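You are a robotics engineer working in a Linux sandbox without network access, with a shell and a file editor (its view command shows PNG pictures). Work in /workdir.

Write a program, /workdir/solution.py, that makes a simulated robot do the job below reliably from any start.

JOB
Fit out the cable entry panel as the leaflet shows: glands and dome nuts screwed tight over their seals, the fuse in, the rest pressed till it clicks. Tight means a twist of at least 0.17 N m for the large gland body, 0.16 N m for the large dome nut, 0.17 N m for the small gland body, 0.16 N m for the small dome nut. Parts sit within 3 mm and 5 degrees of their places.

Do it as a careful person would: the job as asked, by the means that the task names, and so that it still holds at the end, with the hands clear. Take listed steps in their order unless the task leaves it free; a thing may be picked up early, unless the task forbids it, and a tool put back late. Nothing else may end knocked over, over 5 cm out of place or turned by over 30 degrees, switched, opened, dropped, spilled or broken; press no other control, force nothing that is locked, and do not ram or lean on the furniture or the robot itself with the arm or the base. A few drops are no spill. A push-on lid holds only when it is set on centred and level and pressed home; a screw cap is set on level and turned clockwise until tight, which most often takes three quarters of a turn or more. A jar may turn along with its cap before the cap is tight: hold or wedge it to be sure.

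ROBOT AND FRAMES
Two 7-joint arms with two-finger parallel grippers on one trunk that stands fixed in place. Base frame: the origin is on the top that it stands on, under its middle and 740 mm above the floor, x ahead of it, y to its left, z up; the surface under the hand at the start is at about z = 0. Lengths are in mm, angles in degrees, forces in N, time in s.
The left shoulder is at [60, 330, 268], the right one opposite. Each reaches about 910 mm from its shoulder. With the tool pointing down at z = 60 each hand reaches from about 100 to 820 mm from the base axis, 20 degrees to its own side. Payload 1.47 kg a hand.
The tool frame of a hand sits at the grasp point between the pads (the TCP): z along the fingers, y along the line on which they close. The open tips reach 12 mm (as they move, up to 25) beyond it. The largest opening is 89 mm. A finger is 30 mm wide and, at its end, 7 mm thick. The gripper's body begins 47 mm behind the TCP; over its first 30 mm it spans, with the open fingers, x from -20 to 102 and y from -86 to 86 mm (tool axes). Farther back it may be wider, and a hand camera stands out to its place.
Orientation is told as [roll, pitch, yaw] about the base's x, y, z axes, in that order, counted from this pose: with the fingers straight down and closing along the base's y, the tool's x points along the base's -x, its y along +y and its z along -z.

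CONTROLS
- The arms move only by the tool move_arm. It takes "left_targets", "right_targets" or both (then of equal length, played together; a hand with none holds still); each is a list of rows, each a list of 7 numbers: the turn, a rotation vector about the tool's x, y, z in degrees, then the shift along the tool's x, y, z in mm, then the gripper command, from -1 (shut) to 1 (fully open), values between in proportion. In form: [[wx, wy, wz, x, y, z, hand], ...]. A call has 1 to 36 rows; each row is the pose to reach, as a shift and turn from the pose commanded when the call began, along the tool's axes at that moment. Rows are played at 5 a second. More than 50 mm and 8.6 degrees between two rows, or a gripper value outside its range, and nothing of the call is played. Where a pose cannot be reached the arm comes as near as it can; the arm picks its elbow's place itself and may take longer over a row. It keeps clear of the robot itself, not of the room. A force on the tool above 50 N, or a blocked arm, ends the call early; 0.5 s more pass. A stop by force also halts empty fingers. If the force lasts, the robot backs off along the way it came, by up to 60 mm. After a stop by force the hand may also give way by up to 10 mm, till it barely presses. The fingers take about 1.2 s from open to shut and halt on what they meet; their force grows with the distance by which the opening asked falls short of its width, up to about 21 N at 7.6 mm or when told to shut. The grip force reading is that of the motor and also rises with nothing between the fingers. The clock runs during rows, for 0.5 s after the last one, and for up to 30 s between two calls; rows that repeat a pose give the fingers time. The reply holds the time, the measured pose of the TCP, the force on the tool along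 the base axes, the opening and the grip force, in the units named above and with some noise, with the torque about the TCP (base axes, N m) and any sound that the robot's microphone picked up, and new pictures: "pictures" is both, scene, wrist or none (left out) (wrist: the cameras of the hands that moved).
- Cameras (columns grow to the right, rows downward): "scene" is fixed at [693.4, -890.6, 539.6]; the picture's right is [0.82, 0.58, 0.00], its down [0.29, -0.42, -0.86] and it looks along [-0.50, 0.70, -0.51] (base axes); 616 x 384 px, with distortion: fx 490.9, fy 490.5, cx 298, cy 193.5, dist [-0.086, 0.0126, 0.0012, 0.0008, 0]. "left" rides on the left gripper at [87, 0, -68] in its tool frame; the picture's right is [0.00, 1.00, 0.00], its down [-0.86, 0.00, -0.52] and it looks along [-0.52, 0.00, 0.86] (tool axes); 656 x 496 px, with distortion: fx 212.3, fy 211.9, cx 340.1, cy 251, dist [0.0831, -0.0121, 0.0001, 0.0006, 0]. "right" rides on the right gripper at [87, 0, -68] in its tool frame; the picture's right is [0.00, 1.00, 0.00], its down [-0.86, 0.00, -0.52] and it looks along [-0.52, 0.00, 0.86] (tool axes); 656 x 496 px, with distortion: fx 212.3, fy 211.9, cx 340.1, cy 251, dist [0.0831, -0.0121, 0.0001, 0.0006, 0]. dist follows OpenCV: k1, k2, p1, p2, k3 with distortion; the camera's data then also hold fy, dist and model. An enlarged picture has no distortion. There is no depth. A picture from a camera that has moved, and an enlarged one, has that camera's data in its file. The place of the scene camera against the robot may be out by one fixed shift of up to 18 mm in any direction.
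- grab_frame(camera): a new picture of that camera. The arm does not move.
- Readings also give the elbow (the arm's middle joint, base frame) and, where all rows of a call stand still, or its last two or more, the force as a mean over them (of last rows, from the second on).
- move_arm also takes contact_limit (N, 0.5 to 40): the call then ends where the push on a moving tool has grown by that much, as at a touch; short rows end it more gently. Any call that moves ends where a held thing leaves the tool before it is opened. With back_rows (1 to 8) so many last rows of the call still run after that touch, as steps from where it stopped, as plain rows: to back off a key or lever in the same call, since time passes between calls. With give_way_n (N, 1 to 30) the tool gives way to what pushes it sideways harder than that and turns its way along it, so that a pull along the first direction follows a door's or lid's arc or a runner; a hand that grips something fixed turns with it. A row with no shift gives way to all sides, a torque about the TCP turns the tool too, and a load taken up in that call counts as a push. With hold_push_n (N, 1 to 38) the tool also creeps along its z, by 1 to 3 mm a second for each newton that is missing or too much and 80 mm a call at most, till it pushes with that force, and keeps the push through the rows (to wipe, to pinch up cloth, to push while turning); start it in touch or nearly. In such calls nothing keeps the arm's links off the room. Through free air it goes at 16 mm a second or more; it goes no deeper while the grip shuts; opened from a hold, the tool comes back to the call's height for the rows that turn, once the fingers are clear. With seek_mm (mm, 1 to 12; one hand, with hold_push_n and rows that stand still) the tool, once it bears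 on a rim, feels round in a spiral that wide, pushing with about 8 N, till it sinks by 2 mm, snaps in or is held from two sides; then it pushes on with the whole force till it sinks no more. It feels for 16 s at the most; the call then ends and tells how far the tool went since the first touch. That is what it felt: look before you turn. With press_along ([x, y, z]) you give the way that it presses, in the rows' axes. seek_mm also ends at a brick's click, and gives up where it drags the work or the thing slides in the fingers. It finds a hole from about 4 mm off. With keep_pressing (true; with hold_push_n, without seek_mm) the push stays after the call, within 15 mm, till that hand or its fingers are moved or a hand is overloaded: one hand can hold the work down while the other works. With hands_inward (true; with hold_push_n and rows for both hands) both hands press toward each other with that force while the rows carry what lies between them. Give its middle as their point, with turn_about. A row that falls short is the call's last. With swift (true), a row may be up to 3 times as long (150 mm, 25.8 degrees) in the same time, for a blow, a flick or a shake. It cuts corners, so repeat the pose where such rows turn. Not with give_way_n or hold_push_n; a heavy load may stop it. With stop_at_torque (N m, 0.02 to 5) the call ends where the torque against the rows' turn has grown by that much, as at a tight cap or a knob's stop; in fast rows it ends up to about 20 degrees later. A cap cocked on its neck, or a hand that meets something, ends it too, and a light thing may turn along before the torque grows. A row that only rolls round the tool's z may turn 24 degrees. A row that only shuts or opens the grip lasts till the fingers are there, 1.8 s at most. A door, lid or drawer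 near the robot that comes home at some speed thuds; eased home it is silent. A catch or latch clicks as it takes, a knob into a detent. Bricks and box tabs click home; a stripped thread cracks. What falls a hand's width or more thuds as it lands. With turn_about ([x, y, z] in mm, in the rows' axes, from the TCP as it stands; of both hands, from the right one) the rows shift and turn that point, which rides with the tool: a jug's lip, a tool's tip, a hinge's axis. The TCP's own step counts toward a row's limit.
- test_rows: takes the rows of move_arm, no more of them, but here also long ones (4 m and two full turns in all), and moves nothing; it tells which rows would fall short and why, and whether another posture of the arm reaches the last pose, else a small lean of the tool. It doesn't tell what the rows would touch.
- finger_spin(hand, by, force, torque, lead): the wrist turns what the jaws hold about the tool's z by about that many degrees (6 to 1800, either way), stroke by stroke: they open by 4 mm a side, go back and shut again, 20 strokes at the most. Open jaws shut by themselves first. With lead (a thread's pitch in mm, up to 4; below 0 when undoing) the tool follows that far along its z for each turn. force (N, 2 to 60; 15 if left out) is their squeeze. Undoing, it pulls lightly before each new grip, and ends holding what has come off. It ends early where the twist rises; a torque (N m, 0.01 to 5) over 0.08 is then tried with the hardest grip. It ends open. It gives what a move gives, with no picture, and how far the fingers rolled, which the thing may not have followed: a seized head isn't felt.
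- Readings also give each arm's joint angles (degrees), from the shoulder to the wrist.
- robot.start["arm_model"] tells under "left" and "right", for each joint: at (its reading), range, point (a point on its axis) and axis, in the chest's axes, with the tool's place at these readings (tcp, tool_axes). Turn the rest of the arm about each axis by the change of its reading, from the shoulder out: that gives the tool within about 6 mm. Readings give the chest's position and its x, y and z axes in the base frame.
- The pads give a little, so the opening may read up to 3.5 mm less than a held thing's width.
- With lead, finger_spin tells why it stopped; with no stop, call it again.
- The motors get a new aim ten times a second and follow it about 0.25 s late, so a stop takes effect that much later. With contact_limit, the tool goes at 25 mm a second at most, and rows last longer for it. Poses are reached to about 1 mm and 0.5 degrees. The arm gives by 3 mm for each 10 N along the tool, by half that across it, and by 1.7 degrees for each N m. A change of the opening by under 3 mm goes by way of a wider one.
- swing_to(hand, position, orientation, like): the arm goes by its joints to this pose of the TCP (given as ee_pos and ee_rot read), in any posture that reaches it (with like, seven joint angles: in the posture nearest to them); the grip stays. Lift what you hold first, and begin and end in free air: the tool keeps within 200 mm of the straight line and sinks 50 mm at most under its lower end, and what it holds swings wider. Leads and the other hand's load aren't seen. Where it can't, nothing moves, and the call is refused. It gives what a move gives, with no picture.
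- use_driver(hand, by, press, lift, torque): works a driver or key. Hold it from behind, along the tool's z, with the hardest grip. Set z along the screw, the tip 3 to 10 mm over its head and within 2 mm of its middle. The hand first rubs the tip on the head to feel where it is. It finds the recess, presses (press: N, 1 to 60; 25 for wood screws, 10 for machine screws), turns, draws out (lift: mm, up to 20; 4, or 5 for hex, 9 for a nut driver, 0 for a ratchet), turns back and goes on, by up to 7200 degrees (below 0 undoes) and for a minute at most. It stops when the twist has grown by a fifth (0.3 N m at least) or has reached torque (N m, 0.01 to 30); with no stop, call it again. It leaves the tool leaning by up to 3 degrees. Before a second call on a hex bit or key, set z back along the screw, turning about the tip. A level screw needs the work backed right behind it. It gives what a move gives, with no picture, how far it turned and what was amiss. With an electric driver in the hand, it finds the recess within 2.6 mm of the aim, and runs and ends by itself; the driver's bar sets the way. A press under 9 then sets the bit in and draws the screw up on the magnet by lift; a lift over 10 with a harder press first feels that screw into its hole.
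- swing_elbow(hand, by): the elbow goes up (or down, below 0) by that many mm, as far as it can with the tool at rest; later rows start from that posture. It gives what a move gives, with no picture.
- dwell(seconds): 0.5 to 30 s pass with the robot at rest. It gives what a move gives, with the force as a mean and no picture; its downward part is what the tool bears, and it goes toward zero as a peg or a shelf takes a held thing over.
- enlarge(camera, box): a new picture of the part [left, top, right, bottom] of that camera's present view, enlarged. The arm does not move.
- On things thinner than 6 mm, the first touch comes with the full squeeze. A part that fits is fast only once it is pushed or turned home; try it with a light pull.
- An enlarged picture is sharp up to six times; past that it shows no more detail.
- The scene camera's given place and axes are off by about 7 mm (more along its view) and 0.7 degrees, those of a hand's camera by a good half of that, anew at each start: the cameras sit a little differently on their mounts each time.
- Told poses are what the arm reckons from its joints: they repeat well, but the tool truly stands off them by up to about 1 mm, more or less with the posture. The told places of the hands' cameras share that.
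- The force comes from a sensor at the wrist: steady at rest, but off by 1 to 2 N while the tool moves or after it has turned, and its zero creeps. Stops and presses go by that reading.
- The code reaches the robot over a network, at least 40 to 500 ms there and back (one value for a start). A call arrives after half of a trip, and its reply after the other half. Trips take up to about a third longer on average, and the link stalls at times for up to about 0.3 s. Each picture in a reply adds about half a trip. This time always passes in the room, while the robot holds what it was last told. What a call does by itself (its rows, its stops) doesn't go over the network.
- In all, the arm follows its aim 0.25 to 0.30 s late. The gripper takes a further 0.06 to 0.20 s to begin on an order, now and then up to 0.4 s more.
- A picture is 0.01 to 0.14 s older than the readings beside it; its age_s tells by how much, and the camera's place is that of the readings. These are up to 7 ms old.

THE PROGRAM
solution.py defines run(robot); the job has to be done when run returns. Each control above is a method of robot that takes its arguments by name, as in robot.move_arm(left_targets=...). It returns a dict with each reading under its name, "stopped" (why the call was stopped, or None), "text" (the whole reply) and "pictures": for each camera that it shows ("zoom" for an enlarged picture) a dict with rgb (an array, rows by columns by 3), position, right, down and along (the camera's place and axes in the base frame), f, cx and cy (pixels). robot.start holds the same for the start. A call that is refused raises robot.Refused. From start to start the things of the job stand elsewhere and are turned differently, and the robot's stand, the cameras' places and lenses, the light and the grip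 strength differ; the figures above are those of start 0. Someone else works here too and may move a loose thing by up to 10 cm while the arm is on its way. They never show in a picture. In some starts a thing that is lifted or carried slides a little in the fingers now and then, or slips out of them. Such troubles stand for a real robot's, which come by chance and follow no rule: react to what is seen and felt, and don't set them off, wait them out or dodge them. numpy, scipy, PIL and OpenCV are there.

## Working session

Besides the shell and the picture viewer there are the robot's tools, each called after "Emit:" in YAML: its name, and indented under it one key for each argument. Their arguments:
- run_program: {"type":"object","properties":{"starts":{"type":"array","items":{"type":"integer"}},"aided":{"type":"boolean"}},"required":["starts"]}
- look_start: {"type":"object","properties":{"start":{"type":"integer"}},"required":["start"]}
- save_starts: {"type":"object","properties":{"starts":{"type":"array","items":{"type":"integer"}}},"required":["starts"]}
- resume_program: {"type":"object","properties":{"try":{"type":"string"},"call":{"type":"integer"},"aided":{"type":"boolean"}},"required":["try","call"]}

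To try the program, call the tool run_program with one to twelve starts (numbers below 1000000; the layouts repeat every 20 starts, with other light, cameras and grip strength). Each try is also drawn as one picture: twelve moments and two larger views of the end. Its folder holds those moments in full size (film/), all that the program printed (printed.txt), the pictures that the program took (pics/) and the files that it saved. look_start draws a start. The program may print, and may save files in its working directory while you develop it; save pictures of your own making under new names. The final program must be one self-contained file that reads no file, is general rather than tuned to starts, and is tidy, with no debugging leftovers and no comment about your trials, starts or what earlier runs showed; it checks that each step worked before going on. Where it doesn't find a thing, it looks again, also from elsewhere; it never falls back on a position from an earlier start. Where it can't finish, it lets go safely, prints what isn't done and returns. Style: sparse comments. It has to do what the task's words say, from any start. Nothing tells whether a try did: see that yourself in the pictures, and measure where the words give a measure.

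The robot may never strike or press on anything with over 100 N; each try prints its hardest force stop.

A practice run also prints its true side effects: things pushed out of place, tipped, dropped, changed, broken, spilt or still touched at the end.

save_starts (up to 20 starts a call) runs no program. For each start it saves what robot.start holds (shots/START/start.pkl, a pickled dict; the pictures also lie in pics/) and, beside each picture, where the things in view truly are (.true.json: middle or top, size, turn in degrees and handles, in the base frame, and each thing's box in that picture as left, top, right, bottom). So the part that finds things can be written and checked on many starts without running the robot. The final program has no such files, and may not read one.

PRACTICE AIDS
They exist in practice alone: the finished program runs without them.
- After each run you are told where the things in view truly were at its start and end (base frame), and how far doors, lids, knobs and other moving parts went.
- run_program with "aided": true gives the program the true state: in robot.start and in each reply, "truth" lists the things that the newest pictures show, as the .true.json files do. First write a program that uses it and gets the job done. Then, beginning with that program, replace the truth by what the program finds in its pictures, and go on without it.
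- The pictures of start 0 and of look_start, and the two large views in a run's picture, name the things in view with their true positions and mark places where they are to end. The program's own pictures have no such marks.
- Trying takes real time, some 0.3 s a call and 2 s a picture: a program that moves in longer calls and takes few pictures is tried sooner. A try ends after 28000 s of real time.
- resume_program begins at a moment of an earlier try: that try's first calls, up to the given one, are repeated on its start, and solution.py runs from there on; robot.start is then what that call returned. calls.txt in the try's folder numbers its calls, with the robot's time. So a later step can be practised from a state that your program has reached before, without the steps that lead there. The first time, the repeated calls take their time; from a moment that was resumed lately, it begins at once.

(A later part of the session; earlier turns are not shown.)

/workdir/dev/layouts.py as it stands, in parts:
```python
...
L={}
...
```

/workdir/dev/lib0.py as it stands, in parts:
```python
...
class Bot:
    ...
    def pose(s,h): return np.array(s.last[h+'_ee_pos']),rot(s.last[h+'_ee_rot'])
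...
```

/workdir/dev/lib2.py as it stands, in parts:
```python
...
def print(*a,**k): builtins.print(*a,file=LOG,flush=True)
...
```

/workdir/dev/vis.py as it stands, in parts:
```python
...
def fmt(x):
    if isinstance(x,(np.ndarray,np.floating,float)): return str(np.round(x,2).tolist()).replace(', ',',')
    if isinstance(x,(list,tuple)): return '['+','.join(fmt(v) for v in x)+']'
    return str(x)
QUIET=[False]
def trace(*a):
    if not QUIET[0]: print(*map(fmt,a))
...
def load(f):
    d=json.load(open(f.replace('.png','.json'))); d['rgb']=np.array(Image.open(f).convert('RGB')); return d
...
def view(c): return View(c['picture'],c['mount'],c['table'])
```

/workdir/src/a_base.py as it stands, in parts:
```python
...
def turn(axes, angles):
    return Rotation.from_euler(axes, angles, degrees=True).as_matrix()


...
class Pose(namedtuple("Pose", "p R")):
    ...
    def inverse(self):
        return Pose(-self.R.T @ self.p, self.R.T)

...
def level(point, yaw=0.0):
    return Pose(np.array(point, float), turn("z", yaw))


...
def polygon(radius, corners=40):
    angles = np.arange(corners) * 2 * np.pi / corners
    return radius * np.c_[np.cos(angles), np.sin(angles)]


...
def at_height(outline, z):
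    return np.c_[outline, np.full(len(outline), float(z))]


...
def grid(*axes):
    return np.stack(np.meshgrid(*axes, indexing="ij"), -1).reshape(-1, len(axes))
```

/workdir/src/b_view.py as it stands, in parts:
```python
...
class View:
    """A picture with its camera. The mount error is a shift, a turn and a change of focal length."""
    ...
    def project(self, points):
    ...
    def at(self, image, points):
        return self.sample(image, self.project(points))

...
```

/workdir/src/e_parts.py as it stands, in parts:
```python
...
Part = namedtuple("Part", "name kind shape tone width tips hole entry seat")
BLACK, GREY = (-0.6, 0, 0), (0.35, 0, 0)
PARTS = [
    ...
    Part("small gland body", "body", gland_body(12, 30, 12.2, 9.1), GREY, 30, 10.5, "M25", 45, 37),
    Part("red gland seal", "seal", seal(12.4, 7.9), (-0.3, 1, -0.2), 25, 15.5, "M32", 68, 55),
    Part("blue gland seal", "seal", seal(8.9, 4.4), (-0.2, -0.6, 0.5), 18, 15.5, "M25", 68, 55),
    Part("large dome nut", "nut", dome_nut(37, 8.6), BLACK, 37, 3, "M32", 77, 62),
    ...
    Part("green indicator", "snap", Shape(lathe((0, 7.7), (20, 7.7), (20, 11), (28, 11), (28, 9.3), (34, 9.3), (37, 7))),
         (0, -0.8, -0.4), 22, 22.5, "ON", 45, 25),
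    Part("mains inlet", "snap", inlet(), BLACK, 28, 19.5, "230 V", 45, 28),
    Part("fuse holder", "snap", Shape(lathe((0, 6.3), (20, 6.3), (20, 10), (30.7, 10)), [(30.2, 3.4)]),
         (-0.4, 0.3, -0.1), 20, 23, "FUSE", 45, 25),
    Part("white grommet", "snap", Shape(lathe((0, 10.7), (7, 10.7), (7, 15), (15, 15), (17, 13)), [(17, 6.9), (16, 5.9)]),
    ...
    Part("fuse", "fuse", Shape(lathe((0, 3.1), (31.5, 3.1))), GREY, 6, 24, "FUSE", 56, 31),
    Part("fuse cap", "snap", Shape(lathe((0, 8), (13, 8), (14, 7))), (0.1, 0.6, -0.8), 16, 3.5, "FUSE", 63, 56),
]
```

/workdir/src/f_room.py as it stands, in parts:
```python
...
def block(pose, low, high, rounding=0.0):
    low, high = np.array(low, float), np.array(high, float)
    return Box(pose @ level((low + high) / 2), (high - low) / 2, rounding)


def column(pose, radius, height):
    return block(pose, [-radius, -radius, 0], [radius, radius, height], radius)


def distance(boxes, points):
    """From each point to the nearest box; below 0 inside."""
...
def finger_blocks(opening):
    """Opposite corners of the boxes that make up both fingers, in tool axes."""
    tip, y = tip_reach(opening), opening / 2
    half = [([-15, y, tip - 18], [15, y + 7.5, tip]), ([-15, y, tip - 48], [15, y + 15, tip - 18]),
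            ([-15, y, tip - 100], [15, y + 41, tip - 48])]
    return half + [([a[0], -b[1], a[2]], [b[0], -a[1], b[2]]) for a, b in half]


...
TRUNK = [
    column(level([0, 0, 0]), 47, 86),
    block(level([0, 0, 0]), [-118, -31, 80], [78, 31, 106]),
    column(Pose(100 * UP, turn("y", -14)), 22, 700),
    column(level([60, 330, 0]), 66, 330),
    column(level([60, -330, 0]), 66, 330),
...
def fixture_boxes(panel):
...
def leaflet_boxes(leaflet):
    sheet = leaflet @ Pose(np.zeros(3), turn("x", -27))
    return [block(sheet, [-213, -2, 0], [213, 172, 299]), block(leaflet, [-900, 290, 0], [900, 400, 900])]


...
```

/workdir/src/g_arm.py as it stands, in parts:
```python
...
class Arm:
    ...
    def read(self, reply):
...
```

```bash
cd /workdir && python3 - <<'E'
import re
s=open('src/e_parts.py').read()
s=s.replace("BLACK, GREY = (-0.6, 0, 0), (0.35, 0, 0)","BLACK, GREY = (-0.55, 0, 0), (0.35, 0, 0)")
s=s.replace("(-0.3, 1, -0.2)","(-0.1, 0.75, -0.25)").replace("(-0.2, -0.6, 0.5)","(0, -0.5, 0.45)").replace("(0, -0.8, -0.4)","(-0.3, -1.15, -0.6)").replace("(-0.4, 0.3, -0.1)","(-0.55, 0.3, -0.2)").replace("(0.1, 0.6, -0.8)","(0.1, 0.5, -0.6)")
open('src/e_parts.py','w').write(s)
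E
sed -i 's/np.round(x,2).tolist()/np.round(np.asarray(x,float),2).tolist()/' dev/vis.py
cd dev; cat > t9.py <<'E'
from layouts import L
import numpy as np
for k in range(20):
    T=L[k]; T=list(T.values()) if isinstance(T,dict) else T
    if k==0: print(T[0])
    P=[t for t in T if t['name'] not in('leaflet','fuse','fuse holder','green indicator')]
    C=np.array([t['centre'][:2] for t in P],float)
    best=[]
    for i,a in enumerate(P):
        for b in P[:i]:
            if 'block' in a['name']+b['name']:
                B,o=(a,b) if 'block' in a['name'] else (b,a); y=np.radians(B['yaw']); d=np.subtract(o['centre'][:2],B['centre'][:2])@np.array([[np.cos(y),-np.sin(y)],[np.sin(y),np.cos(y)]])
                g=np.linalg.norm(np.maximum(abs(d)-[60,20],0))-o['size'][0]/2
            else: g=np.linalg.norm(np.subtract(a['centre'][:2],b['centre'][:2]))-a['size'][0]/2-b['size'][0]/2
            best.append((round(g),a['name'],b['name']))
    s=1 if C[:,1].mean()>0 else -1; r=np.linalg.norm(C-[60,330*s],axis=1); az=s*np.degrees(np.arctan2(C[:,1]-330*s,C[:,0]-60))
    print(k,sorted(best)[0],'r',r.min().round(),r.max().round(),'az',az.min().round(),az.max().round(),'x',C[:,0].min(),C[:,0].max(),'y',(C[:,1]*s).min(),(C[:,1]*s).max())
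E
python3 t9.py
```

```text
{'name': 'blue gland seal', 'centre': [214.0, 53.0, 11.0], 'size': [18.0, 18.0, 22.0], 'yaw': -67.0, 'tilt': 0, 'foot_top_z': [0.0, 22.0]}
0 (43, 'parts block', 'mains inlet') r 183.0 527.0 az -102.0 14.0 x 21.0 586.0 y -68.0 410.0
1 (36, 'small gland body', 'large gland body') r 251.0 462.0 az -92.0 26.0 x 51.0 515.0 y -87.0 508.0
2 (33, 'small gland body', 'large gland body') r 250.0 491.0 az -86.0 10.0 x 79.0 507.0 y -103.0 402.0
3 (29, 'parts block', 'white grommet') r 208.0 519.0 az -98.0 20.0 x 30.0 579.0 y -93.0 431.0
4 (26, 'small gland body', 'blue gland seal') r 277.0 565.0 az -87.0 7.0 x 79.0 475.0 y -192.0 379.0
5 (48, 'small gland body', 'large gland body') r 184.0 537.0 az -82.0 26.0 x 110.0 596.0 y -96.0 515.0
6 (41, 'small gland body', 'blue gland seal') r 199.0 558.0 az -92.0 4.0 x 53.0 601.0 y -106.0 364.0
7 (34, 'small dome nut', 'large dome nut') r 265.0 504.0 az -78.0 23.0 x 138.0 547.0 y -56.0 506.0
8 (22, 'parts block', 'white grommet') r 144.0 475.0 az -88.0 16.0 x 66.0 527.0 y -127.0 415.0
9 (36, 'parts block', 'fuse cap') r 245.0 509.0 az -98.0 6.0 x 28.0 559.0 y -108.0 370.0
10 (32, 'small gland body', 'blue gland seal') r 233.0 515.0 az -76.0 4.0 x 141.0 575.0 y -159.0 359.0
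11 (31, 'parts block', 'fuse cap') r 170.0 549.0 az -84.0 9.0 x 87.0 596.0 y -166.0 397.0
12 (23, 'parts block', 'fuse cap') r 217.0 515.0 az -83.0 -0.0 x 112.0 534.0 y -165.0 330.0
13 (24, 'large dome nut', 'red gland seal') r 138.0 525.0 az -90.0 13.0 x 58.0 580.0 y -154.0 401.0
14 (34, 'blue gland seal', 'red gland seal') r 229.0 488.0 az -99.0 28.0 x 24.0 545.0 y -87.0 518.0
15 (39, 'large dome nut', 'red gland seal') r 251.0 544.0 az -80.0 20.0 x 103.0 604.0 y -81.0 458.0
16 (27, 'small gland body', 'blue gland seal') r 206.0 511.0 az -95.0 19.0 x 40.0 571.0 y -55.0 471.0
17 (33, 'large dome nut', 'red gland seal') r 204.0 548.0 az -79.0 27.0 x 115.0 604.0 y -40.0 513.0
18 (33, 'fuse cap', 'mains inlet') r 191.0 487.0 az -84.0 11.0 x 80.0 519.0 y -86.0 402.0
19 (30, 'large dome nut', 'large gland body') r 281.0 535.0 az -87.0 3.0 x 78.0 551.0 y -163.0 356.0
```

```bash
cd /workdir && cat > src/g_table.py <<'E'


# ---------------------------------------------------------------- what stands on the table

CELL = 2.0
RACK_HALF, RACK_TOP, SOCKETS = (60, 20), 16.0, ([-40, 0, 4], [0, 0, 4], [40, 0, 4])


class Thing:
    """A loose thing as seen from high up, with the parts that it has turned out not to be."""

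    def __init__(self, foot, radius, tone):
        self.foot, self.radius, self.tone, self.is_not = foot, radius, tone, set()

    def box(self):
        return column(level(self.foot), self.radius + 3, 37 if self.foot[2] else 32)

    def unlike(self, part):
        racked = part.shape.height > 30.5
        size = 0 if self.foot[2] else abs(self.radius - part.width / 2) / 8
        return tone_gap(self.tone, part.tone) + size + 0.7 * (racked != bool(self.foot[2]))


def tone_gap(a, b):
    return np.linalg.norm(np.subtract(a, b) / [0.5, 0.25, 0.25])


def shroud(box):
    """Points all round a box."""
    ring = polygon(1, 24) @ turn("z", 7.5)[:2, :2]
    ring = box.rounding * ring + np.sign(ring) * (box.half[:2] - box.rounding)
    return box.pose(np.vstack([at_height(ring, z) for z in np.linspace(-1, 1, 12) * box.half[2]]))


def blind(view, boxes):
    """A picture that is NaN where the boxes are in the way, and 0 elsewhere."""
    mask = np.zeros(view.size[::-1], np.uint8)
    for box in boxes:
        pixels = view.project(shroud(box))
        pixels = pixels[np.isfinite(pixels).all(1)]
        if len(pixels) > 2:
            cv2.fillConvexPoly(mask, cv2.convexHull(np.clip(pixels, -3000, 3000).astype(np.int32)), 1)
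    return np.where(cv2.dilate(mask, np.ones((3, 3))), np.nan, 0).astype(np.float32)


def disc(radius):
    return cv2.getStructuringElement(cv2.MORPH_ELLIPSE, (2 * round(radius / CELL) + 1,) * 2)


def find_rack(taken, places):
    """The block with three sockets: the best match of its rectangle in the map of taken places."""
    offsets = at_height(grid(*[np.arange(-37, 38) * CELL] * 2), 0)
    best, best_score = None, 0.6
    for yaw in np.arange(0, 180, 3.0):
        gap = distance([block(level([0, 0, 0], yaw), [-60, -20, -99], [60, 20, 99])], offsets).reshape(75, 75)
        inside, border = gap < -1, (gap > 1) & (gap < 11)
        scores = cv2.filter2D(taken, -1, (inside / inside.sum() - border / border.sum()).astype(np.float32))
        if scores.max() > best_score:
            best, best_score = level(places[np.unravel_index(scores.argmax(), scores.shape)] * [1, 1, 0], yaw), scores.max()
    trace("rack", best, best_score)
    return best


def take_stock(views, boxes, middle):
    """Carves away all places where some view shows bare table. Returns the rack and the things that are left."""
    steps = np.arange(-500, 501, CELL)
    places = at_height(grid(middle[0] + steps, middle[1] + steps), 10).reshape(len(steps), len(steps), 3)
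    blinds = [blind(view, boxes + view.screens) for view in views]
    seen = np.array([view.at(view.matter + mask, places) for view, mask in zip(views, blinds)])
    taken = np.nan_to_num(np.fmin.reduce(seen)) > 0.4
    taken &= (np.linalg.norm(places - middle, axis=2) < 500) & (distance(boxes, places) > 3)
    taken = ndimage.binary_fill_holes(cv2.morphologyEx(taken.astype(np.uint8), cv2.MORPH_CLOSE, disc(4)))
    tones = [view.tones + mask[..., None] for view, mask in zip(views, blinds)]

    def thing_at(foot, radius, z):
        points = foot + at_height(np.vstack([polygon(0.55 * radius, 12), polygon(0.8 * radius, 12)]), z)
        samples = np.vstack([view.at(tone, points) for view, tone in zip(views, tones)] + [np.zeros(3)])
        return Thing(foot, radius, np.nanmedian(samples, axis=0))

    things = []
    rack = find_rack(taken.astype(np.float32), places)
    if rack is not None:
        things += [thing_at(rack(socket), radius, 28) for socket, radius in zip(SOCKETS, (9, 3, 9))]
        taken &= distance([block(rack, [-60, -20, 0], [60, 20, 40])], places) > 5
    depth = cv2.GaussianBlur(ndimage.distance_transform_edt(taken) * CELL, (0, 0), 1)
    while depth.max() > 4 and len(things) < 60:
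        peak = np.unravel_index(depth.argmax(), depth.shape)
        radius, reach = depth[peak] + 0.7, np.linalg.norm(places - places[peak], axis=2)
        centre = places[(reach < radius + 4) & taken].mean(0)
        things.append(thing_at(centre * [1, 1, 0], radius, 16))
        depth[reach < radius + 9] = 0
    return rack, things
E
cd dev; cat > t10.py <<'E'
from vis import *
def survey(run):
    su=pickle.load(open(f'/workdir/runs/{run}/setup.pkl','rb')); side=su['side']
    fs=sorted(glob.glob(f'/workdir/runs/{run}/pics/*_{side}.png')); fs=[f for f in fs if not os.path.basename(f).startswith('000')][:4]
    st=View(load(f'/workdir/runs/{run}/pics/000_{side}.png'))
    V=[View(load(f),su['mount'],su['table']) for f in fs]
    seat=Pose(np.array([87,0,-68.]),np.array([[0,1,0],[-.857,0,-.515],[-.515,0,.857]]).T)
    for v in V:
        hand=v.told@seat.inverse(); v.screens=[block(hand,*b) for b in finger_blocks(su.get('opening',88.8))]
    return su,V
if __name__=='__main__':
  ims=[];QUIET[0]=True
  for run in sorted(os.path.basename(os.path.dirname(f)) for f in glob.glob(f'/workdir/runs/{sys.argv[1]}/setup.pkl')):
    su,V=survey(run); panel,leaf=Pose(*su['panel']),Pose(*su['leaflet']); t0=time.time()
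    rack,things=take_stock(V,TRUNK+fixture_boxes(panel)+leaflet_boxes(leaf)[:1],panel.p)
    out=[];used=set()
    for p in PARTS:
        t=su['truth'].get(p.name)
        if t is None: out.append('n/a'); continue
        order=sorted(things,key=lambda th:th.unlike(p)); d=[np.linalg.norm(th.foot[:2]-t['centre'][:2]) for th in order]; k=int(np.argmin(d)); used.add(id(order[k]))
        out.append(f"{d[k]:.0f}mm#{k}u{order[k].unlike(p):.1f}r{order[k].radius:.0f}")
    print(run,f'{time.time()-t0:.1f}s',' '.join(out)); print('     extra',[(fmt(th.foot[:2].round()),round(th.radius),round(min(th.unlike(p) for p in PARTS),1)) for th in things if id(th) not in used][:8],len(things))
E
python3 t10.py '01[67]*'
```

```text
016_start15 1.3s 1mm#1u0.9r16 2mm#2u0.4r14 2mm#0u0.8r14 2mm#0u0.6r8 2mm#0u0.6r16 2mm#1u0.4r15 4mm#0u2.0r9 2mm#1u0.6r13 4mm#0u0.4r9 2mm#1u0.5r14 4mm#0u0.7r3 1mm#0u2.1r10
     extra [('[-199.0,235.0]', 20, np.float64(1.0)), ('[-185.0,250.0]', 16, np.float64(0.8)), ('[-25.0,341.0]', 13, np.float64(0.5)), ('[-174.0,346.0]', 11, np.float64(1.5)), ('[157.0,672.0]', 11, np.float64(1.1)), ('[-162.0,259.0]', 6, np.float64(1.8)), ('[-21.0,362.0]', 5, np.float64(1.5))] 19
016_start6 1.2s 2mm#1u0.8r16 1mm#2u0.7r16 3mm#0u1.4r17 14mm#0u1.7r6 3mm#0u0.4r19 1mm#0u0.5r17 2mm#0u2.1r9 3mm#2u1.0r11 1mm#0u0.5r9 2mm#0u0.3r14 2mm#0u0.3r3 1mm#0u1.5r10
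     extra [('[122.0,-617.0]', 50, np.float64(5.2)), ('[161.0,-660.0]', 16, np.float64(0.9)), ('[-28.0,-341.0]', 12, np.float64(0.7)), ('[32.0,-99.0]', 5, np.float64(2.4)), ('[70.0,-642.0]', 5, np.float64(1.9)), ('[141.0,-673.0]', 5, np.float64(1.7))] 18
017_start0 1.4s 1mm#1u0.9r14 2mm#1u0.4r15 2mm#0u0.9r15 3mm#0u0.7r8 2mm#0u0.6r16 1mm#0u0.3r16 4mm#0u2.9r9 2mm#2u0.8r10 4mm#0u0.7r9 1mm#0u0.2r15 4mm#0u0.4r3 2mm#0u1.4r10
     extra [('[-193.0,-210.0]', 34, np.float64(3.2)), ('[-141.0,-184.0]', 31, np.float64(2.6)), ('[-121.0,-149.0]', 22, np.float64(1.6)), ('[67.0,-629.0]', 16, np.float64(0.7)), ('[-27.0,-342.0]', 12, np.float64(0.8)), ('[73.0,-601.0]', 11, np.float64(1.1)), ('[85.0,-572.0]', 11, np.float64(1.1)), ('[87.0,-646.0]', 10, np.float64(1.0))] 26
017_start1 1.3s 2mm#1u0.7r16 2mm#1u0.4r15 1mm#0u0.8r15 2mm#0u0.4r8 0mm#0u0.6r16 1mm#0u0.3r16 2mm#0u1.9r9 6mm#2u0.9r9 2mm#0u0.4r9 1mm#0u0.3r15 2mm#0u0.2r3 1mm#0u1.7r10
     extra [('[-198.0,233.0]', 20, np.float64(1.1)), ('[-27.0,343.0]', 14, np.float64(0.4)), ('[-183.0,245.0]', 13, np.float64(0.8)), ('[-20.0,323.0]', 8, np.float64(1.2)), ('[59.0,88.0]', 7, np.float64(1.8)), ('[-196.0,260.0]', 6, np.float64(1.9)), ('[-23.0,364.0]', 6, np.float64(1.5)), ('[100.0,400.0]', 5, np.float64(1.9))] 23
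017_start11 1.2s 2mm#1u1.0r15 2mm#1u0.5r14 2mm#0u0.9r14 1mm#0u0.8r7 2mm#0u0.6r15 1mm#0u0.3r15 3mm#0u2.3r9 5mm#2u1.0r12 4mm#0u0.7r9 1mm#0u0.4r14 2mm#0u0.4r3 1mm#0u1.4r9
     extra [('[-27.0,-339.0]', 11, np.float64(0.8)), ('[83.0,-592.0]', 7, np.float64(2.0)), ('[-24.0,-358.0]', 5, np.float64(1.6))] 15
017_start14 1.3s 2mm#1u0.6r16 1mm#2u0.4r16 0mm#0u1.1r16 2mm#0u0.6r8 0mm#0u0.3r17 1mm#1u0.3r16 4mm#0u2.0r9 6mm#0u0.5r13 3mm#0u0.4r9 2mm#2u0.4r15 4mm#0u0.3r3 1mm#0u1.9r10
     extra [('[-198.0,232.0]', 21, np.float64(1.1)), ('[-185.0,249.0]', 20, np.float64(1.2)), ('[-25.0,341.0]', 14, np.float64(0.4)), ('[319.0,347.0]', 8, np.float64(2.1)), ('[30.0,117.0]', 7, np.float64(1.6)), ('[-18.0,320.0]', 7, np.float64(1.3)), ('[348.0,361.0]', 6, np.float64(2.0)), ('[-22.0,364.0]', 6, np.float64(1.6))] 20
017_start17 1.2s 2mm#1u0.7r16 0mm#1u0.4r15 1mm#0u0.7r14 1mm#0u0.5r8 1mm#0u0.6r17 0mm#0u0.4r15 4mm#0u1.8r9 4mm#0u0.6r13 2mm#0u0.4r9 1mm#1u0.3r15 4mm#0u0.3r3 1mm#0u1.6r10
     extra [('[-200.0,234.0]', 18, np.float64(0.8)), ('[-26.0,343.0]', 13, np.float64(0.5)), ('[-18.0,324.0]', 6, np.float64(1.4)), ('[-183.0,233.0]', 5, np.float64(1.3)), ('[-23.0,363.0]', 5, np.float64(1.5))] 17
017_start4 1.4s 2mm#1u1.0r16 2mm#1u0.4r15 3mm#0u1.1r12 2mm#0u0.7r8 2mm#0u0.6r17 2mm#0u0.4r15 4mm#0u2.4r9 3mm#1u0.8r12 4mm#0u0.6r9 1mm#0u0.3r15 4mm#0u0.3r3 1mm#0u1.7r10
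     extra [('[-27.0,-341.0]', 11, np.float64(0.9)), ('[229.0,-606.0]', 10, np.float64(1.6)), ('[134.0,-78.0]', 6, np.float64(2.3)), ('[-53.0,-28.0]', 5, np.float64(2.1))] 16
017_start9 1.3s 2mm#1u0.9r15 4mm#1u0.6r16 1mm#0u0.9r15 1mm#0u0.6r8 2mm#0u0.6r16 1mm#0u0.3r16 4mm#0u2.0r9 2mm#2u1.0r11 4mm#0u0.6r9 1mm#0u0.4r14 4mm#0u0.4r3 1mm#0u1.5r9
     extra [('[-27.0,-342.0]', 12, np.float64(0.8)), ('[219.0,-598.0]', 11, np.float64(1.6)), ('[88.0,-583.0]', 10, np.float64(1.5)), ('[96.0,-565.0]', 9, np.float64(1.6)), ('[-161.0,-96.0]', 5, np.float64(1.8)), ('[-158.0,-74.0]', 5, np.float64(1.8))] 18
```

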